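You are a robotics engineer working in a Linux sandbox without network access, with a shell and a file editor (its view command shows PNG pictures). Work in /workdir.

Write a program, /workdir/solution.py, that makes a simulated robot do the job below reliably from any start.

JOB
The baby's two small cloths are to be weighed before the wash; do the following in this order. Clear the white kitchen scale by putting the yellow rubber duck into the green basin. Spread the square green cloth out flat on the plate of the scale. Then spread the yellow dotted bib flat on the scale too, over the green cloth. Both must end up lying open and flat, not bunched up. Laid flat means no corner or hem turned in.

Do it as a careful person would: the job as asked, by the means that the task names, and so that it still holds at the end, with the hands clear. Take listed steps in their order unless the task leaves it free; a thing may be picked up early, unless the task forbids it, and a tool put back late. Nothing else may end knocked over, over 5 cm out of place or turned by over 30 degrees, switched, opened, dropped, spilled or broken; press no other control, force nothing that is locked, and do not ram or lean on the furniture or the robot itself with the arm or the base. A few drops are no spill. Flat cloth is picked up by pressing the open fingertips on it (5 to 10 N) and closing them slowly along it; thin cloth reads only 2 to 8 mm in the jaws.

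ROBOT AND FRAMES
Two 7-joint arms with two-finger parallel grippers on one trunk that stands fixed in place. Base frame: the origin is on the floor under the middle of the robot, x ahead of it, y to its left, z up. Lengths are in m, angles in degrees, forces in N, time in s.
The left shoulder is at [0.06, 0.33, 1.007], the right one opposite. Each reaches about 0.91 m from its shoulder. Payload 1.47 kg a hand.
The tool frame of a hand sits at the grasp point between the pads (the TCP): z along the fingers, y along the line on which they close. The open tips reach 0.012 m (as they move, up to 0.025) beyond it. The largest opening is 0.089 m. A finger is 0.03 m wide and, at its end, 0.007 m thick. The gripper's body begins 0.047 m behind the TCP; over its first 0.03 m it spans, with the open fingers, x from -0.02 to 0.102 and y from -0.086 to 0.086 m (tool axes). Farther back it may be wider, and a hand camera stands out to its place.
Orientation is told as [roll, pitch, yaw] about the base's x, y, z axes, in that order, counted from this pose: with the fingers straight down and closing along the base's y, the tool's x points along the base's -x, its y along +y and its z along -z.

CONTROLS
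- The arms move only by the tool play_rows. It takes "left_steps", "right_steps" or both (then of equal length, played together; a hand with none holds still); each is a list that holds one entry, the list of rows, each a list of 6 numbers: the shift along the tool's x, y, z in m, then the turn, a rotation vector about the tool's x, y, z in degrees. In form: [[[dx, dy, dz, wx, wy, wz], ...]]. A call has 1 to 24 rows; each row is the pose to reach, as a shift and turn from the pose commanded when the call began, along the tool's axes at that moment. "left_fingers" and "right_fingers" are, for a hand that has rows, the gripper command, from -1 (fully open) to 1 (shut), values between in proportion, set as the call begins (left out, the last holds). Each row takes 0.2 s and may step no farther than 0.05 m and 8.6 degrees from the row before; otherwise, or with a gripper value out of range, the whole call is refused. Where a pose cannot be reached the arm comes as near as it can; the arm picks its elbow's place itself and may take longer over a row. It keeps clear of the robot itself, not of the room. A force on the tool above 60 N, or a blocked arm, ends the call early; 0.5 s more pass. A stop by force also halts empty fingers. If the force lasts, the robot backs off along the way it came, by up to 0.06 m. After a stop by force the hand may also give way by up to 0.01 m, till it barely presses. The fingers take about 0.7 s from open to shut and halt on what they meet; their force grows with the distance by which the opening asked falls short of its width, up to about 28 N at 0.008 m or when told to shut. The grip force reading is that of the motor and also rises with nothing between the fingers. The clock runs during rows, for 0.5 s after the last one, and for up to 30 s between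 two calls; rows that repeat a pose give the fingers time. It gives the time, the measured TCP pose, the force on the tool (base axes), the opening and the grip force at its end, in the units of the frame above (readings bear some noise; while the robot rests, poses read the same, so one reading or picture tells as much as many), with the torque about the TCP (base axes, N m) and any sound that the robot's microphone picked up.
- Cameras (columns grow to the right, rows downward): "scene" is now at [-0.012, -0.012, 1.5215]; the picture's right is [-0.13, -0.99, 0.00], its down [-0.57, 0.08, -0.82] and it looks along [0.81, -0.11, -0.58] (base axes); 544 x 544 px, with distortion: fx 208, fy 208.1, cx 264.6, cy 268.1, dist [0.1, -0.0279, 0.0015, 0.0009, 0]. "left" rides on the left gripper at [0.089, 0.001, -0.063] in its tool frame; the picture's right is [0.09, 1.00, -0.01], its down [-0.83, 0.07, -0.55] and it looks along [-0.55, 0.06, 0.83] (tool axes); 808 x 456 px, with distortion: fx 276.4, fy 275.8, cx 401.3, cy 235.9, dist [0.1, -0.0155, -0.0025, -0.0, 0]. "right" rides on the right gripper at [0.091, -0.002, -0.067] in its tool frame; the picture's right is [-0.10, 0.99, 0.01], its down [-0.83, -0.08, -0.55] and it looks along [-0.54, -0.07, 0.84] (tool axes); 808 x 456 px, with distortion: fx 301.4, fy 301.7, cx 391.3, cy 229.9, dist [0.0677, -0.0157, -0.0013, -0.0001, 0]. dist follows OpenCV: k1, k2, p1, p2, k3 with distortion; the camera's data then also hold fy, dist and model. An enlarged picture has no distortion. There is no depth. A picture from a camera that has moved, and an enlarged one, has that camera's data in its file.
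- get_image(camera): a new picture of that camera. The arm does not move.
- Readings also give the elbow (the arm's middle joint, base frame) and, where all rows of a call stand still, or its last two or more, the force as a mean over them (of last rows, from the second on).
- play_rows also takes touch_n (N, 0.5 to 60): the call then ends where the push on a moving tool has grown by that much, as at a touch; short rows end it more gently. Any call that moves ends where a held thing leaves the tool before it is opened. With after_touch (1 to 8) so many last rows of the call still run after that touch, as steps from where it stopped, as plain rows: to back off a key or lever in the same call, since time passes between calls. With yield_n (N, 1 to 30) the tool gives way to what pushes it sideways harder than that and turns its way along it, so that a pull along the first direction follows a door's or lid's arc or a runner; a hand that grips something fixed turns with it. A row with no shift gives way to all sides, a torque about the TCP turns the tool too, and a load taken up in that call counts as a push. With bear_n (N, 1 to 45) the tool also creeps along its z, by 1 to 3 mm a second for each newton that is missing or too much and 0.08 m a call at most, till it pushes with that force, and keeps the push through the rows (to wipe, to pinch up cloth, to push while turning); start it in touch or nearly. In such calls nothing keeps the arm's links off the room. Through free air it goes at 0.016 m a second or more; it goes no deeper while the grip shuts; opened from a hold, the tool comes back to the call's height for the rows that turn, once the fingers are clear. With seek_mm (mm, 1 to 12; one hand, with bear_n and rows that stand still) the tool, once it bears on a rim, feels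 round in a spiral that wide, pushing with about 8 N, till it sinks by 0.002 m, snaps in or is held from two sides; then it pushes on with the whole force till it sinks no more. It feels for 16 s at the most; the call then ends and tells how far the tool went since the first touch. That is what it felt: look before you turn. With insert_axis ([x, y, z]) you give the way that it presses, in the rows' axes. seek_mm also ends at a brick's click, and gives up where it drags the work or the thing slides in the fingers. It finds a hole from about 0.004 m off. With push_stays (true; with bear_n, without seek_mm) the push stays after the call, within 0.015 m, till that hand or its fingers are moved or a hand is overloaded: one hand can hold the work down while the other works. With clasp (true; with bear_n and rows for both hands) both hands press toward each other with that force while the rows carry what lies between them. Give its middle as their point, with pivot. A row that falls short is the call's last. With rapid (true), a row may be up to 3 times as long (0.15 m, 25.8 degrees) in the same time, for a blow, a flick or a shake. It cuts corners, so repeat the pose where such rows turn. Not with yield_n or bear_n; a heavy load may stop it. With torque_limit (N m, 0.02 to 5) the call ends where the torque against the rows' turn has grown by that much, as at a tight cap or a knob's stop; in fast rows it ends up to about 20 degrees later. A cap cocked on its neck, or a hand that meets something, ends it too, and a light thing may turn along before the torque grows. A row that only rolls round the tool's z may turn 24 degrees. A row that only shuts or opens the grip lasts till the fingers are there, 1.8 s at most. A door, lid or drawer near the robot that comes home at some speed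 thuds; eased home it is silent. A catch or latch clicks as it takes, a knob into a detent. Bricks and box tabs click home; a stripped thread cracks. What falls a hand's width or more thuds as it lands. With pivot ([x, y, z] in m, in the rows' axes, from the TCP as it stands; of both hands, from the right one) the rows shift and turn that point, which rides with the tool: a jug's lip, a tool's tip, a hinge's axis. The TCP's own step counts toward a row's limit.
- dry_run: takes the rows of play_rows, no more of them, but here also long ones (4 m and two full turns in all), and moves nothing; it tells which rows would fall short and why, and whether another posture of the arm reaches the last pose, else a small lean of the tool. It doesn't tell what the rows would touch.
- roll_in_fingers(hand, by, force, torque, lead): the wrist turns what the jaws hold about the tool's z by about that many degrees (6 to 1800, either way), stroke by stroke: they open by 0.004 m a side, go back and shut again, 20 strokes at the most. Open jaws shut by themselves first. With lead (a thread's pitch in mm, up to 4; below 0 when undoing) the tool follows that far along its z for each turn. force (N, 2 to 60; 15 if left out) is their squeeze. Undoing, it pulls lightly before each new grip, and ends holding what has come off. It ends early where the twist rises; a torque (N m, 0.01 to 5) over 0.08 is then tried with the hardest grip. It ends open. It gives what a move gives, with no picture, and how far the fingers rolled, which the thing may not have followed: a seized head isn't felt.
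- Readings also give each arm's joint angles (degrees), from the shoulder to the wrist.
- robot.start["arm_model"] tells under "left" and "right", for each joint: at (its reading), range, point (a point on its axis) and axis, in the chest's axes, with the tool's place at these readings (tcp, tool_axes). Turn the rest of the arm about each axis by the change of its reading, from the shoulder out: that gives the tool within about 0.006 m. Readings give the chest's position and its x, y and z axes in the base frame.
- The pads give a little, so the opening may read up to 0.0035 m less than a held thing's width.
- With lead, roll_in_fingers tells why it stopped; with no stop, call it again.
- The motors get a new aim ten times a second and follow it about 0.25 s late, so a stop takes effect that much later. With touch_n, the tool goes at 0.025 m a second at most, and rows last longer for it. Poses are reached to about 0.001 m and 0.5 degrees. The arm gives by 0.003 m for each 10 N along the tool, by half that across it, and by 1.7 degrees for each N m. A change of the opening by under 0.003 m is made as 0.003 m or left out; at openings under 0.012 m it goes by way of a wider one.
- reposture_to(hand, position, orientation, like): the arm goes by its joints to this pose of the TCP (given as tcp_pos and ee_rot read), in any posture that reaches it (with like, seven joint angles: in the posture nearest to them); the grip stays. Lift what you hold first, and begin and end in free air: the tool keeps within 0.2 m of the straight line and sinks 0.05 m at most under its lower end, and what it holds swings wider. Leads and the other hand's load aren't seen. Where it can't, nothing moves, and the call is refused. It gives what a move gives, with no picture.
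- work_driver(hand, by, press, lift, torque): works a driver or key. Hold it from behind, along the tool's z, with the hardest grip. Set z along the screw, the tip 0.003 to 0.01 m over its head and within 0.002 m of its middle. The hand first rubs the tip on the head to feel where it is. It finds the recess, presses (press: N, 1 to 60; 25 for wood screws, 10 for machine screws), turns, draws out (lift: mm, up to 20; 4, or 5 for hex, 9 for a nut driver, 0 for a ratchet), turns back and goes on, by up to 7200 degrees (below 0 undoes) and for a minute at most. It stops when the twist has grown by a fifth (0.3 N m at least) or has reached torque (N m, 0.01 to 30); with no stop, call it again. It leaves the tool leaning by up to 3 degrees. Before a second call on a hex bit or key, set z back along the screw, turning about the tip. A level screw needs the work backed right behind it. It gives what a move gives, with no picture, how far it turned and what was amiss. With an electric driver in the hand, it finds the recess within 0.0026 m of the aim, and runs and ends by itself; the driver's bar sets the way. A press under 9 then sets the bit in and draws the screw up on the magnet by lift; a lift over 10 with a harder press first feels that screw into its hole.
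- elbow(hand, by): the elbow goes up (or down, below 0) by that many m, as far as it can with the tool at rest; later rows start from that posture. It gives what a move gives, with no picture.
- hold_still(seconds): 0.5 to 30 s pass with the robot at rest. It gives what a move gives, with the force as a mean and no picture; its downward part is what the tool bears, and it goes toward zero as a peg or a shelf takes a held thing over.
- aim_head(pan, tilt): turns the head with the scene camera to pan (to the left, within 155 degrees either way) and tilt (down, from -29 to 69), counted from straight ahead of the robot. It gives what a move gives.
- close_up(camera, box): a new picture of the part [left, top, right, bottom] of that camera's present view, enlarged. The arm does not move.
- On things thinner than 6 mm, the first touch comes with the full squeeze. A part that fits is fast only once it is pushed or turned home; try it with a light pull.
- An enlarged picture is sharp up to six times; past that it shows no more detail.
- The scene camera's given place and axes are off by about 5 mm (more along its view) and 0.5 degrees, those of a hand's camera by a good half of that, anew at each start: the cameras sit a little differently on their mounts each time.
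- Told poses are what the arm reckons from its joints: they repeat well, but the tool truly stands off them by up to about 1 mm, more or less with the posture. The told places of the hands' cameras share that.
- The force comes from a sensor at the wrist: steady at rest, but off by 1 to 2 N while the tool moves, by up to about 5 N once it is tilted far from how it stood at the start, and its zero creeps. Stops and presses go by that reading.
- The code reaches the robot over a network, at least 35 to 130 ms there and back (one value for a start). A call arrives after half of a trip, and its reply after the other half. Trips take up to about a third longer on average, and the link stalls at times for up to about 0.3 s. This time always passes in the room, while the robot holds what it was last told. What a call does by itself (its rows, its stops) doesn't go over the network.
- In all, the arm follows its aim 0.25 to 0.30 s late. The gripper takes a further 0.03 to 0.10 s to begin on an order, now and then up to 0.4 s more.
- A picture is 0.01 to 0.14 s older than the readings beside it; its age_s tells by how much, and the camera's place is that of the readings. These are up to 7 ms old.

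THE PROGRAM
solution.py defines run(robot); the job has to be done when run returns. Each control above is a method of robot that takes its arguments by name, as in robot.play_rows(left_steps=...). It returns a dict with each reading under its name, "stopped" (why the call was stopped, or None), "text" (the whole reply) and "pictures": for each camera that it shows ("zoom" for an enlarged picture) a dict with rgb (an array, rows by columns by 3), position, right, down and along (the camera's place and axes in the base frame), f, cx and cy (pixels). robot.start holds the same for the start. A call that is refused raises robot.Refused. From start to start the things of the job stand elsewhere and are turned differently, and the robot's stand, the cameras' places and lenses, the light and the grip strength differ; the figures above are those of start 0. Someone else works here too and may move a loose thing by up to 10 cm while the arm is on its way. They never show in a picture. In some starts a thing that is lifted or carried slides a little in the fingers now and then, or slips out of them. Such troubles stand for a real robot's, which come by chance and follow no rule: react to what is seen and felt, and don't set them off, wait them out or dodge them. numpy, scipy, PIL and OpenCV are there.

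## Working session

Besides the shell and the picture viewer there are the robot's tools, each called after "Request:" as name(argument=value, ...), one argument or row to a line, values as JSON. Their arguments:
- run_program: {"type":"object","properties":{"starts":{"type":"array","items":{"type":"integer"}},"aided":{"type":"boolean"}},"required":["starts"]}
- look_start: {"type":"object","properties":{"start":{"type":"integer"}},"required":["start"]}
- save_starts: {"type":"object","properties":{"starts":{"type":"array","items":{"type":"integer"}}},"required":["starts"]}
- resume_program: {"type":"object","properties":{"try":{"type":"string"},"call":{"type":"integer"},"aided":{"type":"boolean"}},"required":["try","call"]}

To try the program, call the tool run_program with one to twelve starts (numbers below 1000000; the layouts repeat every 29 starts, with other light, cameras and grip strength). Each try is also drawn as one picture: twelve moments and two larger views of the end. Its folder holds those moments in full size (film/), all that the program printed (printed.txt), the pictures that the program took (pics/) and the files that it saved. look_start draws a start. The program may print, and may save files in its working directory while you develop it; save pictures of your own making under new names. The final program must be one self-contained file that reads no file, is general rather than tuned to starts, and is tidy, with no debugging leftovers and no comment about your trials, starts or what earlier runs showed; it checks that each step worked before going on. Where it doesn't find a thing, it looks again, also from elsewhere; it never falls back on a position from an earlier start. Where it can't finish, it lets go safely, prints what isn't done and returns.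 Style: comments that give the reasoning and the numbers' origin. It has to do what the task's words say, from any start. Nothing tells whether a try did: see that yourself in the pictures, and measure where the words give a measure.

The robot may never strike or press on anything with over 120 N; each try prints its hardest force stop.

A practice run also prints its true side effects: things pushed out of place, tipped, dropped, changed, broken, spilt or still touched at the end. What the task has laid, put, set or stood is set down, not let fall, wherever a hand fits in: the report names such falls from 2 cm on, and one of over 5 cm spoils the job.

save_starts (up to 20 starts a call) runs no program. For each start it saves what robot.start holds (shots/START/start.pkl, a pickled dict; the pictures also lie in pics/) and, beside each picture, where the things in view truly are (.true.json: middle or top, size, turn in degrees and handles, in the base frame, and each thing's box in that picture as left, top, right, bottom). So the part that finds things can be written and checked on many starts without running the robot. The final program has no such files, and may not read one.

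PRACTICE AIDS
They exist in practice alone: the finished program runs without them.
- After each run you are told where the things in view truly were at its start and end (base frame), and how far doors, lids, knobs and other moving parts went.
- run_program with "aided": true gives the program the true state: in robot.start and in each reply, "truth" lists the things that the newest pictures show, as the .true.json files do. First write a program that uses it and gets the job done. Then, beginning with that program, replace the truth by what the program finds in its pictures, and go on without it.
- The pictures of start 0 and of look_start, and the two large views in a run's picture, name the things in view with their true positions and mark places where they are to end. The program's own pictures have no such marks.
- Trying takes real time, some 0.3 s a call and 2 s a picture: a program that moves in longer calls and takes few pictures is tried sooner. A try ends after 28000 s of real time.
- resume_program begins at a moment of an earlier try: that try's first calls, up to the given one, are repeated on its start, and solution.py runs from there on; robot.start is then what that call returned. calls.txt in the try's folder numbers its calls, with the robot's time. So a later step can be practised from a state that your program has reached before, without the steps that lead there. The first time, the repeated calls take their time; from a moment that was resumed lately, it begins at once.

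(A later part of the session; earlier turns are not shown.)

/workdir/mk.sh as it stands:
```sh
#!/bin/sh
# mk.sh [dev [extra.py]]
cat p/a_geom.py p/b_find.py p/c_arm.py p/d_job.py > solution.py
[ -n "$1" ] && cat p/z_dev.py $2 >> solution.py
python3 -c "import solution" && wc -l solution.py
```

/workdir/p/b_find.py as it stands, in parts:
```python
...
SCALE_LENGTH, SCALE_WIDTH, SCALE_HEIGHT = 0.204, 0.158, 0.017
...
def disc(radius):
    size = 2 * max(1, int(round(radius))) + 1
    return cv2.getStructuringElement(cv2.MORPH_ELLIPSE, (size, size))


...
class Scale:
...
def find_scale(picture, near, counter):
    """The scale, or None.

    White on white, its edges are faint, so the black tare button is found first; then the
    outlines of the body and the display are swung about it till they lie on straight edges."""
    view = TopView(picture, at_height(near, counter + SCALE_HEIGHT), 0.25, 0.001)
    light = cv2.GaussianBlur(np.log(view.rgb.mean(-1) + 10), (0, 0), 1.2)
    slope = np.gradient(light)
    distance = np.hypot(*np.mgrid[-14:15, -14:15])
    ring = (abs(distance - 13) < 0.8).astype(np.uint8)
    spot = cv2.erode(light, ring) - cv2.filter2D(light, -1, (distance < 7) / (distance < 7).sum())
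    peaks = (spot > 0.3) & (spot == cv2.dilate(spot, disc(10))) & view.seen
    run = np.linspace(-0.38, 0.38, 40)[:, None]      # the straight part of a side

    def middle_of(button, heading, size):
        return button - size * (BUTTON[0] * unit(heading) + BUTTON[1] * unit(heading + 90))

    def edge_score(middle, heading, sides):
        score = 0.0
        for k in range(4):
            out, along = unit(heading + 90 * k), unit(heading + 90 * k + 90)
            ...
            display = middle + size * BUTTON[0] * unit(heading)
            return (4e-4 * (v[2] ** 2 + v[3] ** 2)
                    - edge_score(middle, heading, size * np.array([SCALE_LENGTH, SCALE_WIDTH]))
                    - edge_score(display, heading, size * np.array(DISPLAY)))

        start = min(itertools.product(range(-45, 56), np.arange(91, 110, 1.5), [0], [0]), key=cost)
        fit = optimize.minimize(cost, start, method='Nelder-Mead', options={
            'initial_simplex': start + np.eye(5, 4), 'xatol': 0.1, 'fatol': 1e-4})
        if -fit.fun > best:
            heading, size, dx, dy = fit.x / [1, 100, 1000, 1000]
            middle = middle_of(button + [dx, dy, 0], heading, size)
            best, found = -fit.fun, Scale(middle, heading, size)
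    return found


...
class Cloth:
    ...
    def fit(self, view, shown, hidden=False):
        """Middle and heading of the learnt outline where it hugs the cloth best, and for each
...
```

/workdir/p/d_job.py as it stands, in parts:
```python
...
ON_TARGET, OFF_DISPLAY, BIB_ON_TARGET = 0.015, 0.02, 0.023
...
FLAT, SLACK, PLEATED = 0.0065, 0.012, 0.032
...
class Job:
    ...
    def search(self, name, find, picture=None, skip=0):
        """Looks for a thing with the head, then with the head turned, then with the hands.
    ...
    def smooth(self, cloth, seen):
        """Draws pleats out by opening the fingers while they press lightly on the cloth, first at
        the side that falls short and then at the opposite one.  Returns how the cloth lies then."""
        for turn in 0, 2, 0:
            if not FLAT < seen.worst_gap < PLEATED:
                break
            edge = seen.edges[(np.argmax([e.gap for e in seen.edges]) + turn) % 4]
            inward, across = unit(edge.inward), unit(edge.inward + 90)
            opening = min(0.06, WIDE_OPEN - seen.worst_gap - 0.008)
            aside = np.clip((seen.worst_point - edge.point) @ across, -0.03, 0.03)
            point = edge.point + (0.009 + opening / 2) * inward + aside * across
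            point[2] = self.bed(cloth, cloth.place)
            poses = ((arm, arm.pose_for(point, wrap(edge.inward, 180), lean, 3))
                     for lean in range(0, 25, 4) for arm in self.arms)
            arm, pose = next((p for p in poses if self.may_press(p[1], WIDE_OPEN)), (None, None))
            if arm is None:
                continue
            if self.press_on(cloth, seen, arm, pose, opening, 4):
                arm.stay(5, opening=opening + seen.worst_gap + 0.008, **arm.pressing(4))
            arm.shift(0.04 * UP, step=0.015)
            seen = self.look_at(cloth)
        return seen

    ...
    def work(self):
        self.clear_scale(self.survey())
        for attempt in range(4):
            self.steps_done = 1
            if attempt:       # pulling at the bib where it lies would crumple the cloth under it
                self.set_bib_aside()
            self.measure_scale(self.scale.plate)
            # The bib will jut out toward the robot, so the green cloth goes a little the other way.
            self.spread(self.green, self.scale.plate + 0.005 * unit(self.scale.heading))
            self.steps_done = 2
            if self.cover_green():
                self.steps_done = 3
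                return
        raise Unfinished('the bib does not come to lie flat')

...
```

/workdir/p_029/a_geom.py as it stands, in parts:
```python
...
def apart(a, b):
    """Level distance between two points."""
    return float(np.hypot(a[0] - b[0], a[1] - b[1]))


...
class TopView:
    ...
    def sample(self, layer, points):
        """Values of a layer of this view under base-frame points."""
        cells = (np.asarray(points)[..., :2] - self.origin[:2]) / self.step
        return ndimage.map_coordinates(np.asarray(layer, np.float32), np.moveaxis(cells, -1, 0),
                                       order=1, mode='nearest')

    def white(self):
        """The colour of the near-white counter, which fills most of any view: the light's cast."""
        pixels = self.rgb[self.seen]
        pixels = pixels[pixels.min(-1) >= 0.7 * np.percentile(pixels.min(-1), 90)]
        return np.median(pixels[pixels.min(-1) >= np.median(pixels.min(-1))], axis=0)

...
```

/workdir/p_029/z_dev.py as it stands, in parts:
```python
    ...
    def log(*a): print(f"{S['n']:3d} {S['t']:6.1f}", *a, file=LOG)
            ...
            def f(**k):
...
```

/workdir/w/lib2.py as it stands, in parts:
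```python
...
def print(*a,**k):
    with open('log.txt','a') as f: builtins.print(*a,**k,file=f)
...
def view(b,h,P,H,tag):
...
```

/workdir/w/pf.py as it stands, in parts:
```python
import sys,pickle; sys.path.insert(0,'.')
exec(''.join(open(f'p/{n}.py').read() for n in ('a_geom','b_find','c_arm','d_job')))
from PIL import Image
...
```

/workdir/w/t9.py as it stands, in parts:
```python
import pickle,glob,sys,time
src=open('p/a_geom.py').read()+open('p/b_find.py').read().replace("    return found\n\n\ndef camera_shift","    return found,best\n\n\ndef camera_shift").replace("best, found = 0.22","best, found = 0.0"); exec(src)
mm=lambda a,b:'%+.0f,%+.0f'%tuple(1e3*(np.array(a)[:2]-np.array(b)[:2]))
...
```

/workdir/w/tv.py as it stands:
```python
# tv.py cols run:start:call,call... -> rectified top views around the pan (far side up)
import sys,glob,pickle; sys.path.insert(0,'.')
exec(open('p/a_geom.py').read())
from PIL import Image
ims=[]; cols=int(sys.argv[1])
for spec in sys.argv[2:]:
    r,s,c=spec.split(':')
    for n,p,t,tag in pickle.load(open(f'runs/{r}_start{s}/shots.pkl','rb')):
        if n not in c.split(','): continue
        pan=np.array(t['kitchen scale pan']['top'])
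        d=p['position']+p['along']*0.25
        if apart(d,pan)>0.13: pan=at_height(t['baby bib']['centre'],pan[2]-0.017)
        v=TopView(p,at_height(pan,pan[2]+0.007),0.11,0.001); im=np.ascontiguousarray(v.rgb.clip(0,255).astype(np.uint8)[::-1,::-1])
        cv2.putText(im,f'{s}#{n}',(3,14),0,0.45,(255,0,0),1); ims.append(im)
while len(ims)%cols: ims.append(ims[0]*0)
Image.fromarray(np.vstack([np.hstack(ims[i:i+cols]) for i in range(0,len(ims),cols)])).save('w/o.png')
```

Request:
run_program(
  starts=[23,9,10,48],
  aided=true,
)

```text
start 23: the program ran to its end; ended at 149 s after 71 calls; force stops 0; side effects: none; picture: runs/032_start23/film.png
truly, at the start (base frame, m): rubber duck middle [0.549, 0.054, 0.806], turned -72.0 degrees; drip basin middle [0.585, -0.194, 0.801], turned -70.0 degrees; wiping cloth middle [0.735, 0.065, 0.758], its own corners [[0.67, 0.131, 0.757], [0.671, 0.004, 0.758], [0.797, 0.001, 0.76], [0.797, 0.127, 0.758]], 100% lying open; kitchen scale pan top [0.549, 0.054, 0.771], turned -72.0 degrees; baby bib middle [0.725, 0.222, 0.757], its own corners [[0.66, 0.266, 0.758], [0.674, 0.169, 0.757], [0.793, 0.179, 0.757], [0.779, 0.277, 0.757]], 100% lying open; kitchen scale tare button middle [0.473, -0.024, 0.772], slid to -0.0 (shut 0.0, open 0.002); kitchen scale middle [0.533, 0.049, 0.763], turned -72.0 degrees
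truly, at the end (base frame, m): rubber duck middle [0.585, -0.185, 0.793], turned -75.0 degrees; drip basin middle [0.585, -0.194, 0.801], turned -70.0 degrees; wiping cloth middle [0.535, 0.049, 0.774], its own corners [[0.456, 0.097, 0.774], [0.488, -0.026, 0.774], [0.611, 0.002, 0.775], [0.58, 0.125, 0.774]], 100% lying open; kitchen scale pan top [0.549, 0.054, 0.771], turned -72.0 degrees; baby bib middle [0.551, 0.047, 0.78], its own corners [[0.481, 0.084, 0.779], [0.505, -0.011, 0.781], [0.622, 0.011, 0.776], [0.598, 0.106, 0.776]], 100% lying open; teething ring middle [0.676, 0.461, 0.761]; folded glasses middle [0.693, 0.592, 0.774], turned -85.0 degrees; heated roller middle [0.751, 0.393, 0.782], turned -85.0 degrees; heated roller middle [0.757, 0.329, 0.782], turned -85.0 degrees
truly, parts that move: kitchen scale tare button slides from 0 (shut) to 2 (open) mm: -0 at the start, -0 to -0 on the way, -0 at the end; roller heater switch turns from 0 (shut) to 18 (open) degrees: -0 at the start, -0 to -0 on the way, -0 at the end; baby clothes washer timer turns from 0 (shut) to 270 (open) degrees: 0 at the start, 0 to 0 on the way, 0 at the end; baby clothes washer lid turns from 0 (shut) to 100 (open) degrees: -0 at the start, -0 to -0 on the way, -0 at the end; top right drawer unit drawer slides from 0 (shut) to 457 (open) mm: 0 at the start, 0 to 0 on the way, 0 at the end; second right drawer unit drawer slides from 0 (shut) to 457 (open) mm: 0 at the start, 0 to 0 on the way, 0 at the end; third right drawer unit drawer slides from 0 (shut) to 457 (open) mm: 0 at the start, 0 to 0 on the way, 0 at the end; ultrasonic cleaner start button slides from 0 (shut) to 4 (open) mm: -0 at the start, -0 to -0 on the way, -0 at the end
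Done.

start 9: the program ran to its end; ended at 567 s after 276 calls; force stops 0; side effects: counter cloth on the floor; picture: runs/032_start9/film.png
truly, at the start (base frame, m): rubber duck middle [0.599, -0.046, 0.803], turned -77.0 degrees; drip basin middle [0.597, -0.302, 0.798], turned -106.0 degrees; wiping cloth middle [0.792, -0.048, 0.754], its own corners [[0.732, 0.024, 0.754], [0.723, -0.105, 0.755], [0.85, -0.118, 0.756], [0.859, 0.01, 0.754]], 100% lying open; kitchen scale pan top [0.599, -0.046, 0.768], turned -77.0 degrees; baby bib middle [0.794, 0.111, 0.754], its own corners [[0.732, 0.16, 0.754], [0.738, 0.061, 0.754], [0.859, 0.063, 0.754], [0.853, 0.162, 0.754]], 100% lying open; kitchen scale tare button middle [0.517, -0.118, 0.769], slid to -0.0 (shut 0.0, open 0.002); kitchen scale middle [0.583, -0.05, 0.76], turned -77.0 degrees
truly, at the end (base frame, m): rubber duck middle [0.596, -0.297, 0.79], turned -77.0 degrees; drip basin middle [0.597, -0.302, 0.798], turned -106.0 degrees; wiping cloth middle [0.325, 0.313, 0.005], its own corners [[0.267, 0.347, 0.006], [0.331, 0.238, 0.001], [0.358, 0.27, 0.0], [0.265, 0.347, 0.0]], 49% lying open; kitchen scale pan top [0.599, -0.046, 0.768], turned -77.0 degrees; baby bib middle [0.591, 0.151, 0.755], its own corners [[0.519, 0.176, 0.754], [0.561, 0.087, 0.754], [0.666, 0.133, 0.754], [0.621, 0.218, 0.755]], 100% lying open; kitchen scale tare button middle [0.517, -0.118, 0.769], slid to -0.0 (shut 0.0, open 0.002); baby clothes washer timer middle [0.774, -0.344, 0.789], turned to 0.0 degrees (shut 0.0, open 270.0)
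truly, parts that move: kitchen scale tare button slides from 0 (shut) to 2 (open) mm: -0 at the start, -0 to -0 on the way, -0 at the end; baby clothes washer timer turns from 0 (shut) to 270 (open) degrees: 0 at the start, 0 to 0 on the way, 0 at the end; roller heater switch turns from 0 (shut) to 18 (open) degrees: -0 at the start, -0 to -0 on the way, -0 at the end; baby clothes washer lid turns from 0 (shut) to 100 (open) degrees: -0 at the start, -0 to -0 on the way, -0 at the end; top right drawer unit drawer slides from 0 (shut) to 462 (open) mm: 0 at the start, 0 to 0 on the way, 0 at the end; second right drawer unit drawer slides from 0 (shut) to 462 (open) mm: 0 at the start, 0 to 0 on the way, 0 at the end; third right drawer unit drawer slides from 0 (shut) to 462 (open) mm: 0 at the start, 0 to 0 on the way, 0 at the end; ultrasonic cleaner start button slides from 0 (shut) to 4 (open) mm: -0 at the start, -0 to -0 on the way, -0 at the end
Stopped: the green cloth is nowhere to be seen.
Not done: spread the green cloth flat on the scale; spread the bib flat over the green cloth.

start 10: the program ran to its end; ended at 123 s after 61 calls; force stops 0; side effects: none; picture: runs/032_start10/film.png
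truly, at the start (base frame, m): rubber duck middle [0.482, 0.062, 0.819], turned -66.0 degrees; drip basin middle [0.521, -0.191, 0.813], turned -75.0 degrees; wiping cloth middle [0.669, 0.068, 0.769], its own corners [[0.601, 0.135, 0.769], [0.603, 0.005, 0.769], [0.733, 0.003, 0.771], [0.731, 0.133, 0.769]], 100% lying open; kitchen scale pan top [0.482, 0.062, 0.783], turned -66.0 degrees; baby bib middle [0.656, 0.229, 0.769], its own corners [[0.589, 0.274, 0.769], [0.604, 0.174, 0.769], [0.726, 0.186, 0.769], [0.711, 0.286, 0.769]], 100% lying open; kitchen scale middle [0.466, 0.056, 0.774], turned -66.0 degrees; kitchen scale tare button middle [0.413, -0.025, 0.784], slid to -0.0 (shut 0.0, open 0.002); heated roller middle [0.672, 0.325, 0.794], turned -93.0 degrees
truly, at the end (base frame, m): rubber duck middle [0.508, -0.159, 0.805], turned -12.0 degrees; drip basin middle [0.522, -0.192, 0.813], turned -75.0 degrees; wiping cloth middle [0.487, 0.064, 0.786], its own corners [[0.4, 0.102, 0.786], [0.449, -0.019, 0.786], [0.57, 0.026, 0.788], [0.522, 0.147, 0.787]], 100% lying open; kitchen scale pan top [0.482, 0.062, 0.783], turned -66.0 degrees; baby bib middle [0.48, 0.058, 0.791], its own corners [[0.405, 0.082, 0.791], [0.444, -0.007, 0.791], [0.557, 0.035, 0.791], [0.519, 0.124, 0.791]], 100% lying open; teething ring middle [0.603, 0.473, 0.772]; heated roller middle [0.681, 0.405, 0.794], turned -85.0 degrees; heated roller middle [0.672, 0.325, 0.794], turned -93.0 degrees; folded glasses middle [0.619, 0.608, 0.785], turned -85.0 degrees; baby clothes washer timer middle [0.676, -0.232, 0.804], turned to 0.0 degrees (shut 0.0, open 270.0); ultrasonic cleaner start button middle [0.702, 0.573, 0.796], slid to -0.0 (shut 0.0, open 0.004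); heated roller middle [0.782, 0.419, 0.846], turned -85.0 degrees; heated roller middle [0.789, 0.348, 0.846], turned -85.0 degrees
truly, parts that move: kitchen scale tare button slides from 0 (shut) to 2 (open) mm: -0 at the start, -0 to -0 on the way, -0 at the end; ultrasonic cleaner start button slides from 0 (shut) to 4 (open) mm: -0 at the start, -0 to -0 on the way, -0 at the end; baby clothes washer timer turns from 0 (shut) to 270 (open) degrees: 0 at the start, 0 to 0 on the way, 0 at the end; roller heater switch turns from 0 (shut) to 18 (open) degrees: -0 at the start, -0 to -0 on the way, -0 at the end; baby clothes washer lid turns from 0 (shut) to 100 (open) degrees: -0 at the start, -0 to -0 on the way, -0 at the end; top right drawer unit drawer slides from 0 (shut) to 468 (open) mm: 0 at the start, 0 to 0 on the way, 0 at the end
Done.

start 48: the program ran to its end; ended at 155 s after 74 calls; force stops 0; side effects: none; picture: runs/032_start48/film.png
truly, at the start (base frame, m): rubber duck middle [0.506, -0.022, 0.831], turned -93.0 degrees; drip basin middle [0.464, -0.252, 0.826], turned -95.0 degrees; wiping cloth middle [0.683, -0.021, 0.781], its own corners [[0.624, 0.057, 0.781], [0.609, -0.076, 0.781], [0.739, -0.095, 0.783], [0.755, 0.037, 0.781]], 100% lying open; kitchen scale pan top [0.506, -0.022, 0.795], turned -93.0 degrees; baby bib middle [0.693, 0.144, 0.781], its own corners [[0.631, 0.198, 0.781], [0.633, 0.095, 0.781], [0.758, 0.091, 0.781], [0.756, 0.194, 0.781]], 100% lying open; kitchen scale tare button middle [0.403, -0.07, 0.796], slid to -0.0 (shut 0.0, open 0.002); kitchen scale middle [0.489, -0.021, 0.786], turned -93.0 degrees
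truly, at the end (base frame, m): rubber duck middle [0.467, -0.245, 0.818], turned -93.0 degrees; drip basin middle [0.464, -0.252, 0.826], turned -95.0 degrees; wiping cloth middle [0.512, -0.028, 0.798], its own corners [[0.456, 0.051, 0.798], [0.435, -0.08, 0.799], [0.564, -0.105, 0.801], [0.586, 0.026, 0.798]], 100% lying open; kitchen scale pan top [0.506, -0.022, 0.795], turned -93.0 degrees; baby bib middle [0.501, -0.032, 0.803], its own corners [[0.449, 0.027, 0.803], [0.438, -0.072, 0.804], [0.557, -0.091, 0.803], [0.569, 0.007, 0.803]], 100% lying open; baby clothes washer timer middle [0.65, -0.326, 0.816], turned to 0.0 degrees (shut 0.0, open 270.0); teething ring middle [0.673, 0.398, 0.784]; folded glasses middle [0.708, 0.532, 0.798], turned -92.0 degrees; baby clothes washer lid middle [0.8, -0.332, 1.029], turned to -0.0 degrees (shut 0.0, open 100.0); heated roller middle [0.69, 0.244, 0.807], turned -126.0 degrees; heated roller middle [0.743, 0.318, 0.807], turned -92.0 degrees; kitchen scale tare button middle [0.403, -0.07, 0.796], slid to -0.0 (shut 0.0, open 0.002)
truly, parts that move: kitchen scale tare button slides from 0 (shut) to 2 (open) mm: -0 at the start, -0 to -0 on the way, -0 at the end; baby clothes washer timer turns from 0 (shut) to 270 (open) degrees: 0 at the start, 0 to 0 on the way, 0 at the end; baby clothes washer lid turns from 0 (shut) to 100 (open) degrees: -0 at the start, -0 to -0 on the way, -0 at the end; roller heater switch turns from 0 (shut) to 18 (open) degrees: -0 at the start, -0 to -0 on the way, -0 at the end; top right drawer unit drawer slides from 0 (shut) to 478 (open) mm: 0 at the start, 0 to 0 on the way, 0 at the end; second right drawer unit drawer slides from 0 (shut) to 478 (open) mm: 0 at the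 start, 0 to 0 on the way, 0 at the end; ultrasonic cleaner start button slides from 0 (shut) to 4 (open) mm: -0 at the start, -0 to -0 on the way, -0 at the end
Done.
```

```bash
cd /workdir && python3 w/lg.py 032
```

```text
10: dz+2 Dslip G p<l0 w6.0> #44g:g2/1.0/t7/4,0 B p<l7 w4.4> #60b:g3/1.0/t12/-2,-3 OK |
23: dz+1 d- D G p<l-1 w5.1> #54g:g2/1.0/t7/1,-1 B p<l7 w8.5> #70b:g2/1.0/t13/0,-7 OK |
48: dz+1 D G p<l-9 w5.7> #46g:g1/1.0/t7/4,-5 B p<l-1 w4.8> #63b:g12/1.0/t25/-3,-11 p #73b:g5/1.0/t11/-2,-10 OK |
9: dz+2 D G p<r-5 w3.2> #48g:g4/1.0/t7/-0,-2 B p<l2 w4.9> #64b:g31/0.87/t29/-0,-8 p #72b:g26/0.91/t23/1,-27 p #80b:g17/0.92/t20/1,-31 p #88b:g16/0.92/t18/1,-44(G0.99) BAD | #90b:g17/0.92/t18/1,-44(G0.99) p<r-169 w3.5> #110b:g3/1.0/t5/35,198(G0.74) p<l-171 w3.5> B #133g:g34/0.78/t3/55,197 p<l-85 w3.5> #145g:g15/0.98/t15/12,-0 p #153g:g14/0.99/t11/9,7 p #161g:g13/1.0/t12/9,8 p #169g:g12/1.0/t12/9,7 p<l11 w3.2> #180g:g5/1.0/t10/-2,-3 B p<l5 w6.7> #196b:g17/0.98/t23/-8,-9 p #204b:g23/0.98/t22/3,-10 p #212b:g23/1.0/t22/14,-12 p #220b:g15/1.0/t19/26,-14 BAD | #222b:g15/1.0/t19/26,-14 p<l96 w8.4> B #245g:g0/1.0/t5/29,-18 p<l8 w2.9>
```

```bash
cd /workdir && awk '$1>=243 && $1<=258' runs/032_start9/log.txt | cut -c1-200; python3 w/tv.py 6 032:9:64,72,80,88,110,133,180,196,204,212,220,245; cp w/o.png w/o1.png; python3 - <<'E'
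import pickle,numpy as np
from PIL import Image
sh=pickle.load(open('/workdir/runs/032_start9/shots.pkl','rb'))
print([(n,tag) for n,p,t,tag in sh if int(n)>244])
ims=[Image.fromarray(p['rgb']).resize((606,342)) for n,p,t,tag in sh if 246<int(n)<257 and p['rgb'].shape[1]==808][:2]
Image.fromarray(np.hstack(ims)).save('/workdir/w/o2.png')
E
```

```text
244  520.0    . l 1 [0.6327, 0.0003, 0.9138] [0.1, 20.9, 89.8] [-0.2, -0.4, 0.0] 0.0887 0.0 [11, 35, 18, 83, 11, 55, -71] 
245  520.0 look_at green cloth -> mid [0.632 -0.061 0.756] worst 0 edges 8:0.0 98:0.0 -172:0.0 -82:0.0 TRUE wipi open 1.0 top 5 e 29,-18
245  520.0 plan_lay ([0.564 -0.070 0.756],8,0.1311,0) -> (left,[0.576 -0.068 0.777])
246  522.5    . l 7 [0.5772, -0.0678, 0.8123] [-0.3, 0.3, 98.2] [0.0, -0.1, 0.1] 0.0255 0.0 [31, 45, 9, 77, -8, 57, -40] 
248  524.7    . l 17 [0.5776, -0.0688, 0.797] [-0.3, 0.3, 98.2] [-0.4, -0.1, 1.2] 0.0255 0.0 [31, 47, 9, 78, -8, 56, -40] stopped in row 8 (left hand): the force on the tool changed by as much as w
249  526.1    . l 4 [0.5782, -0.0687, 0.7958] [-0.6, 0.4, 98.3] [-0.6, 1.0, 6.5] 0.0261 0.8 [31, 47, 9, 78, -8, 55, -40] 
249  526.1 press_on green cloth -> True 
250  527.0    . l 1 [0.5788, -0.0683, 0.796] [-0.6, 0.5, 98.4] [0.7, 0.3, 5.8] 0.0035 27.8 [31, 47, 9, 78, -8, 55, -40] 
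251  532.4    . l 24 [0.5465, 0.0869, 0.9186] [0.6, -0.4, 112.4] [-0.2, 0.0, -0.4] 0.0032 28.2 [20, 17, 7, 103, -2, 61, -40] 
252  537.8    . l 24 [0.4017, 0.3607, 0.921] [0.1, -0.4, 139.0] [-0.5, -0.1, -0.3] 0.0029 28.3 [3, -21, -8, 146, -4, 56, -43] 
253  538.6    . l 1 [0.3952, 0.372, 0.9214] [0.0, -0.4, 140.1] [-0.5, -0.2, 0.2] 0.0029 28.1 [2, -23, -9, 147, -4, 56, -43] 
254  542.8    . l 18 [0.319, 0.2799, 0.811] [0.4, -0.2, 140.0] [-0.1, -0.1, 0.1] 0.0029 27.9 [10, -24, 1, 169, 1, 35, -30] 
255  543.9    . l 1 [0.319, 0.2799, 0.8125] [0.4, -0.2, 140.0] [-0.5, -0.2, -0.2] 0.0415 0.1 [10, -24, 1, 169, 1, 35, -30] 
256  545.3    . l 3 [0.3194, 0.2803, 0.8516] [0.4, -0.2, 140.0] [-0.2, -0.2, -0.2] 0.0415 0.1 [10, -32, 1, 166, 1, 46, -30] 
256  545.3 lay green cloth -> None 
257  547.6    . l 9 [0.3454, 0.3725, 0.9302] [-0.1, 20.9, 89.9] [0.1, -0.3, 0.2] 0.0884 0.0 [20, -37, -39, 151, -2, 64, -102] 
[('245', 'look_at'), ('247', 'press_on'), ('258', 'look_at'), ('261', 'look_at'), ('262', 'look_at'), ('264', 'look_at'), ('265', 'look_at'), ('267', 'look_at'), ('268', 'look_at'), ('270', 'look_at'), ('272', 'look_at'), ('275', 'look_at')]
```

View /workdir/w/o1.png

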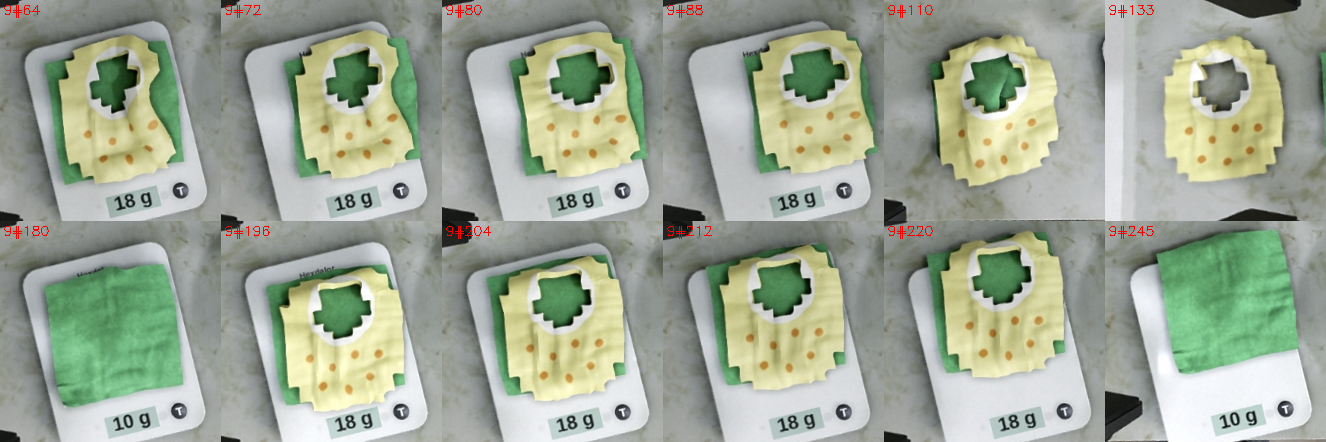

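View /workdir/w/o2.png

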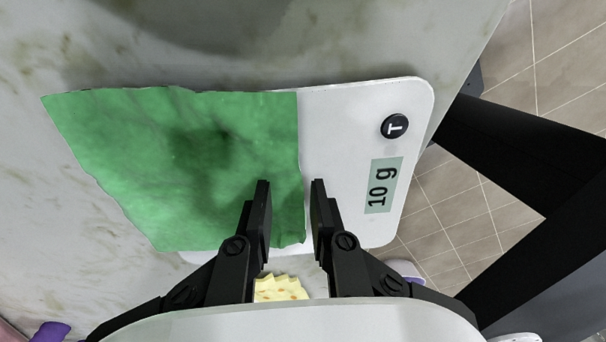

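```bash
cd /workdir && grep -n "find_scale" runs/032_start9/log.txt | cut -c1-200; awk '$1>=236 && $1<=243' runs/032_start9/log.txt | cut -c1-130;  awk '$1>=64 && $1<=72' runs/032_start9/log.txt | cut -c1-150; python3 - <<'E'
import pickle,numpy as np
from PIL import Image
sh=pickle.load(open('/workdir/runs/032_start9/shots.pkl','rb'))
ims=[Image.fromarray(p['rgb']).resize((606,342)) for n,p,t,tag in sh if 238<int(n)<244 and p['rgb'].shape[1]==808]
print(len(ims))
Image.fromarray(np.hstack([ims[0],ims[-1]])).save('/workdir/w/o2.png')
E
```

```text
9: 10   12.6 find_scale [0.571 -0.058 0.761] -> ([0.580 -0.051 0.761],13.87,1.003,[0.597 -0.047 0.761],[0.515 -0.121 0.761]) 
39: 33   52.6 find_scale [0.567 -0.057 0.770] -> ([0.582 -0.051 0.770],13.72,0.9761,[0.599 -0.047 0.770],[0.519 -0.118 0.770]) 
144:131  284.7 find_scale [0.569 -0.057 0.770] -> ([0.583 -0.051 0.770],13.79,0.9787,[0.599 -0.047 0.770],[0.519 -0.119 0.770]) 
262:241  515.9 find_scale [0.569 -0.057 0.770] -> ([0.332 0.295 0.770],50.06,1.076,[0.343 0.309 0.770],[0.319 0.193 0.770]) 
236  508.5    . l 1 [0.6093, 0.1162, 0.7942] [-0.2, 0.2, 14.0] [-0.1, -0.2, -0.1] 0.0423 0.1 [6, 36, 17, 98, -13, 48, -136] 
237  509.7    . l 3 [0.6086, 0.1162, 0.8335] [-0.2, 0.2, 14.0] [-0.3, 0.0, -0.3] 0.0423 0.0 [6, 32, 18, 97, -12, 53, -137] 
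237  509.7 lay bib -> None 
238  512.7    . l 12 [0.6007, 0.2145, 0.9142] [0.0, 21.1, 90.0] [0.1, -0.1, 0.1] 0.0887 0.1 [-7, 18, 13, 106, 21, 56, -96] 
239  512.7 look_at bib -> mid [0.595 0.150 0.756] worst 6 edges 26:2.5 116:2.1 -154:1.8 -64:1.3 TRUE wipi open 1.0 top 5 e 29,-18 
239  512.7 set_bib_aside  -> None 
240  515.9    . l 6 [0.5684, 0.0037, 0.9858] [0.0, 20.9, 89.9] [-0.5, 0.2, 0.0] 0.0887 0.0 [10, 19, 20, 95, 14, 58, -69] 
241  515.9 find_scale [0.569 -0.057 0.770] -> ([0.332 0.295 0.770],50.06,1.076,[0.343 0.309 0.770],[0.319 0.193 0.770]) 
242  519.1    . l 2 [0.599, 0.01, 0.9136] [0.0, 20.9, 89.9] [-0.1, 0.0, 0.1] 0.0887 0.1 [10, 28, 19, 94, 13, 51, -72] 
 64  137.7 look_at bib -> mid [0.603 -0.057 0.778] worst 31 edges 10:1.1 100:13.7 -170:2.4 -80:0.7 TRUE wipi open 1.0 top 5 e -1,-3 TRUE baby open 0.8
 65  142.4    . l 14 [0.6061, -0.0512, 0.8362] [-0.4, 0.3, 9.9] [-0.2, -0.2, 0.0] 0.0508 0.0 [37, 47, -4, 70, 4, 63, -137] 
 67  145.7    . l 17 [0.6062, -0.0516, 0.8039] [-0.4, 0.3, 9.9] [-0.6, 0.1, 0.4] 0.0508 0.1 [37, 49, -3, 72, 3, 59, -137] stopped in row 13 (left hand
 68  147.1    . l 4 [0.6066, -0.0513, 0.7999] [-0.5, 0.3, 9.9] [-1.0, 0.5, 2.7] 0.0508 0.4 [37, 50, -3, 72, 3, 59, -137] 
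 68  147.1 press_on bib -> True 
 69  149.0    . l 5 [0.6064, -0.0512, 0.7898] [-0.2, 0.2, 9.9] [-0.9, 0.3, 2.0] 0.0887 0.1 [37, 50, -3, 72, 3, 58, -137] 
 70  150.2    . l 3 [0.6057, -0.0506, 0.8278] [0.0, 0.2, 9.9] [-0.4, 0.0, -0.2] 0.0887 0.1 [37, 47, -3, 71, 2, 62, -136] 
 71  153.4    . l 13 [0.6008, 0.0121, 0.935] [0.0, 21.1, 90.1] [-0.7, -0.3, 0.0] 0.0887 0.1 [32, 26, -10, 92, 28, 57, -80] 
 72  153.4 look_at bib -> mid [0.608 -0.073 0.778] worst 26 edges 10:1.5 100:11.7 -170:2.1 -80:0.6 TRUE wipi open 1.0 top 6 e -1,-21 TRUE baby open 0.
3
```

View /workdir/w/o2.png

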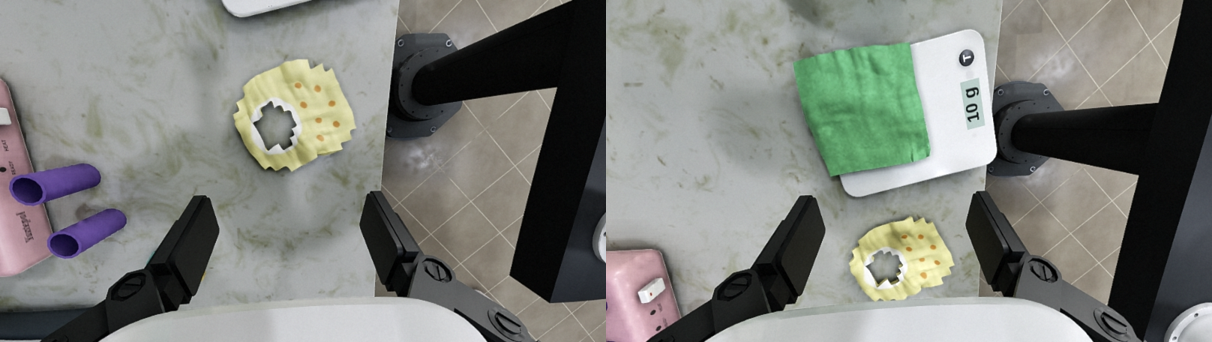

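```bash
cd /workdir && cat > w/ed.py <<'E'
def sub(f, a, b):
    s = open(f).read(); assert s.count(a) == 1, (f, a, s.count(a)); open(f, 'w').write(s.replace(a, b))
B = 'p/b_find.py'
sub(B, '''    slope = np.gradient(light)
    distance''', '''    inside = ndimage.binary_erosion(view.seen, iterations=3)
    slope = np.array(np.gradient(light)) * inside
    distance''')
sub(B, '''    spot = cv2.erode(light, ring) - cv2.filter2D(light, -1, (distance < 7) / (distance < 7).sum())
    peaks = (spot > 0.3) & (spot == cv2.dilate(spot, disc(10))) & view.seen
''', '''    around = cv2.erode(light, ring)
    spot = around - cv2.filter2D(light, -1, (distance < 7) / (distance < 7).sum())
    on_white = around > np.log(0.4 * view.white().mean() + 10)      # even in the hand's shadow
    peaks = (spot > 0.3) & (spot == cv2.dilate(spot, disc(10))) & on_white & inside
''')
sub(B, '''        if -fit.fun > best:
            heading, size, dx, dy = fit.x / [1, 100, 1000, 1000]
            middle = middle_of(button + [dx, dy, 0], heading, size)
            best,''', '''        heading, size, dx, dy = fit.x / [1, 100, 1000, 1000]
        middle = middle_of(button + [dx, dy, 0], heading, size)
        if -fit.fun > best and apart(middle, near) < 0.15:      # else it is not all in the view
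            best,''')
E
python3 w/ed.py; cat > w/sc.py <<'E'
import sys,glob,pickle,re
from multiprocessing import Pool
src=''.join(open(f'p/{n}.py').read() for n in ('a_geom','b_find'))
src=src.replace("        if -fit.fun > best and","        CAND.append((-fit.fun, middle, float((np.exp(view.sample(around, button[None])[0])-10)/view.white().mean())))\n        if -fit.fun > best and")
CAND=[]; exec(src)
def one(f):
    out=[]
    L=[(l.split()[0],np.array([float(v) for v in re.search(r'\[(.*?)\]',l)[1].split()])) for l in open(f) if ' find_scale ' in l]
    if not L: return out
    try: sh={n:(p,t) for n,p,t,tag in pickle.load(open(f.replace('log.txt','shots.pkl'),'rb'))}
    except Exception: return out
    for n,near in L:
        if n not in sh or 'kitchen scale pan' not in sh[n][1]: continue
        p,t=sh[n]; CAND.clear(); s=find_scale(p,near,near[2]-SCALE_HEIGHT); pan=t['kitchen scale pan']['top']
        good=[c for c in CAND if apart(c[1],pan)<0.035]; bad=[c[0] for c in CAND if apart(c[1],pan)>=0.035 and apart(c[1],near)<0.15]
        g=max(good,key=lambda c:c[0],default=(0,0,0))
        out.append((f.split('/')[1]+'#'+n, 1e3*apart(s.plate,pan) if s else -1, g[0], g[2], max(bad,default=0)))
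    return out
if __name__=='__main__':
    R=sum(Pool(4).map(one,sorted(glob.glob('runs/*/log.txt'))),[]); print(len(R))
    fm=lambda r:'%s err %.1f score %.3f white %.2f false %.3f'%r
    for name,k in ('err',lambda r:-r[1]),('score',lambda r:r[2]),('white',lambda r:r[3]),('false',lambda r:-r[4]):
        print(name); [print('  ',fm(r)) for r in sorted(R,key=k)[:4]]
E
OMP_NUM_THREADS=1 timeout 570 python3 w/sc.py
```

```text
104
err
   011_start3#10 err 9.8 score 0.316 white 0.87 false 0.209
   012_start11#41 err 5.4 score 0.482 white 1.08 false 0.266
   012_start13#33 err 5.3 score 0.428 white 0.71 false 0.222
   029_start48#33 err 5.2 score 0.459 white 0.97 false 0.256
score
   011_start10#33 err -1.0 score 0.000 white 0.00 false 0.218
   011_start3#10 err 9.8 score 0.316 white 0.87 false 0.209
   013_start10#203 err 3.5 score 0.357 white 0.95 false 0.267
   013_start16#133 err 3.2 score 0.369 white 0.78 false 0.219
white
   011_start10#33 err -1.0 score 0.000 white 0.00 false 0.218
   013_start17#33 err 2.6 score 0.404 white 0.64 false 0.000
   013_start17#81 err 4.1 score 0.374 white 0.64 false 0.000
   013_start17#10 err 2.5 score 0.428 white 0.66 false 0.256
false
   029_start9#117 err 4.6 score 0.424 white 1.21 false 0.289
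   012_start15#10 err 1.2 score 0.467 white 0.84 false 0.288
   012_start1#10 err 3.9 score 0.471 white 0.84 false 0.288
   029_start9#179 err 3.6 score 0.459 white 1.22 false 0.288
```

```bash
cd /workdir && python3 w/lg.py 025 | sed 's/^\([0-9]*:\).* B p</\1 </' | cut -c1-260; python3 w/lg.py 029 9,29,41,45,48 | sed 's/#[0-9]*//g' | cut -c1-620; for s in 20 22; do echo $s; ls runs/030_start$s/pics | grep png | tr '\n' ' ' | sed 's/.png//g'; done
```

```text
10: <l7 w4.4> #128b:g21/1.0/t11/-13,-2 p #136b:g21/1.0/t11/-19,-1 p #144b:g5/1.0/t10/-19,-1 OK |
30: <l6 w4.5> #75b:g11/1.0/t17/-5,-6 p #83b:g9/1.0/t16/-5,-13 p #91b:g4/1.0/t11/-4,-14 OK |
32: <l8 w4.4> #74b:g3/1.0/t11/-13,-7 OK |
35: <l8 w4.3> #88b:g2/1.0/t12/-11,-2 OK |
37: <l5 w4.5> #67b:g3/1.0/t12/-10,7 OK |
38: <l2 w4.3> #97b:g2/1.0/t11/-1,-2 OK |
39: <l7 w4.5> #67b:g2/1.0/t12/-9,-0 OK |
9: <l2 w8.1> #67b:g8/1.0/t22/-11,-5 OK |
29: dz+3 Dslip D G B slide G slide<- w0.0> G p<l-6 w3.6> g:g2/1.0/t7/1,-2 B p<l1 w4.4> b:g2/1.0/t12/-10,2 OK | b:g2/1.0/t12/-10,2 p<l17 w3.2> B g:g2/1.0/t7/-9,-4 B p<l10 w4.4> b:g2/1.0/t12/-19,-6 OK |
41: dz+2 D G p<l-8 w5.6> g:g2/1.0/t7/6,-3 B p<l-1 w3.8> b:g2/1.0/t11/-3,-5 OK | b:g2/1.0/t11/-3,-5 p<l-14 w3.2> B g:g2/1.0/t7/-4,-3 B p<l-16 w4.6> b:g2/1.0/t12/-16,-6 OK |
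45: dz+2 d- D G p<l-3 w7.2> g:g2/1.0/t7/-1,1 B p<l4 w4.8> b:g2/1.0/t10/-12,-7 OK | b:g2/1.0/t10/-12,-7 p<l-8 w3.2> B g:g2/1.0/t6/-14,2 p<l-4 w4.0> g:g2/1.0/t7/2,-3 B p<l-3 w4.8> b:g3/1.0/t11/-8,-6 OK |
48: dz+1 D G p<l-8 w4.4> g:g1/1.0/t7/2,-4 B p<l-1 w6.7> b:g7/1.0/t20/-9,-9 p b:g11/1.0/t11/-10,-8 p b:g4/1.0/t11/-9,-9 OK | b:g6/1.0/t11/-9,-9 p<r-11 w3.2> B g:g1/1.0/t7/-5,-3 B p<l-12 w4.4> b:g6/1.0/t17/-16,-7 OK |
9: dz+2 D G p<r-5 w4.1> g:g5/1.0/t8/-1,1 B p<l2 w7.5> b:g22/0.94/t27/-3,-2 p b:g21/0.94/t22/-4,-8 p b:g18/0.98/t17/-4,-16 p b:g18/0.99/t18/-6,-26 BAD | b:g18/0.99/t18/-6,-26 p<l108 w4.3> B p B g:g7/1.0/t6/-4,-28 p<r19 w4.9> g:g5/1.0/t8/-3,-0 B p<l18 w8.4> b:g8/1.0/t13/-8,-5 p b:g4/1.0/t12/-8,-6 OK | b:g4/1.0/t12/-8,-6 p<l13 w4.1> B g:g2/1.0/t6/-11,-1 B p<l15 w4.3> b:g7/1.0/t13/-17,-6 p b:g4/1.0/t12/-16,-6 OK |
20
000_left 000_right 000_scene 001_left 003_left 008_scene 009_zoom 011_left 014_left 019_right 022_right 024_right 031_right 037_right 041_left 044_left 046_left 059_left 061_left 064_left 081_left 085_right 094_left 22
000_left 000_right 000_scene 001_left 003_left 008_scene 009_zoom 011_left 014_left 019_right 021_right 024_right 027_scene 028_zoom 030_right 032_right 039_right 045_right 049_left 052_left 054_left 067_left 070_left 072_left 089_left 
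```

```bash
cd /workdir && cat > w/mv.py <<'E'
import glob,pickle,numpy as np,collections
from multiprocessing import Pool
def one(f):
    try: sh=pickle.load(open(f,'rb'))
    except Exception: return []
    o=[]
    for name,key in ('kitchen scale pan','top'),('drip basin','centre'):
        P=np.array([t[name][key] for n,p,t,tag in (x for x in sh if len(x)==4) if isinstance(t,dict) and name in t and key in t[name]])
        if len(P) and np.ptp(P,axis=0).max()>0.008: o.append((f.split('/')[1],name,round(float(np.ptp(P,axis=0).max()),3)))
    return o
if __name__=='__main__':
    fs=sorted(glob.glob('runs/*/shots.pkl')); print(len(fs), sum(Pool(4).map(one,fs),[]))
E
python3 w/mv.py
```

```text
89 []
```

```bash
cd /workdir && cat > w/ed.py <<'E'
def sub(f, a, b):
    s = open(f).read(); assert s.count(a) == 1, (f, a, s.count(a)); open(f, 'w').write(s.replace(a, b))
D = 'p/d_job.py'
sub(D, '''        for turn in 0, 2, 0:
            if not FLAT < seen.worst_gap < PLEATED:
                break
''', '''        start = seen.middle
        for turn in 0, 2, 0:
            wanders = apart(seen.middle, start) > ON_TARGET      # it slides instead of opening
            if wanders or not FLAT < seen.worst_gap < PLEATED:
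                break
''')
sub(D, "for attempt in range(4):", "for attempt in range(6):")
E
python3 w/ed.py; awk 'length>100{print FILENAME": "FNR": "length}' p/[a-d]_*.py; ./mk.sh dev
```

```text
1148 solution.py
```

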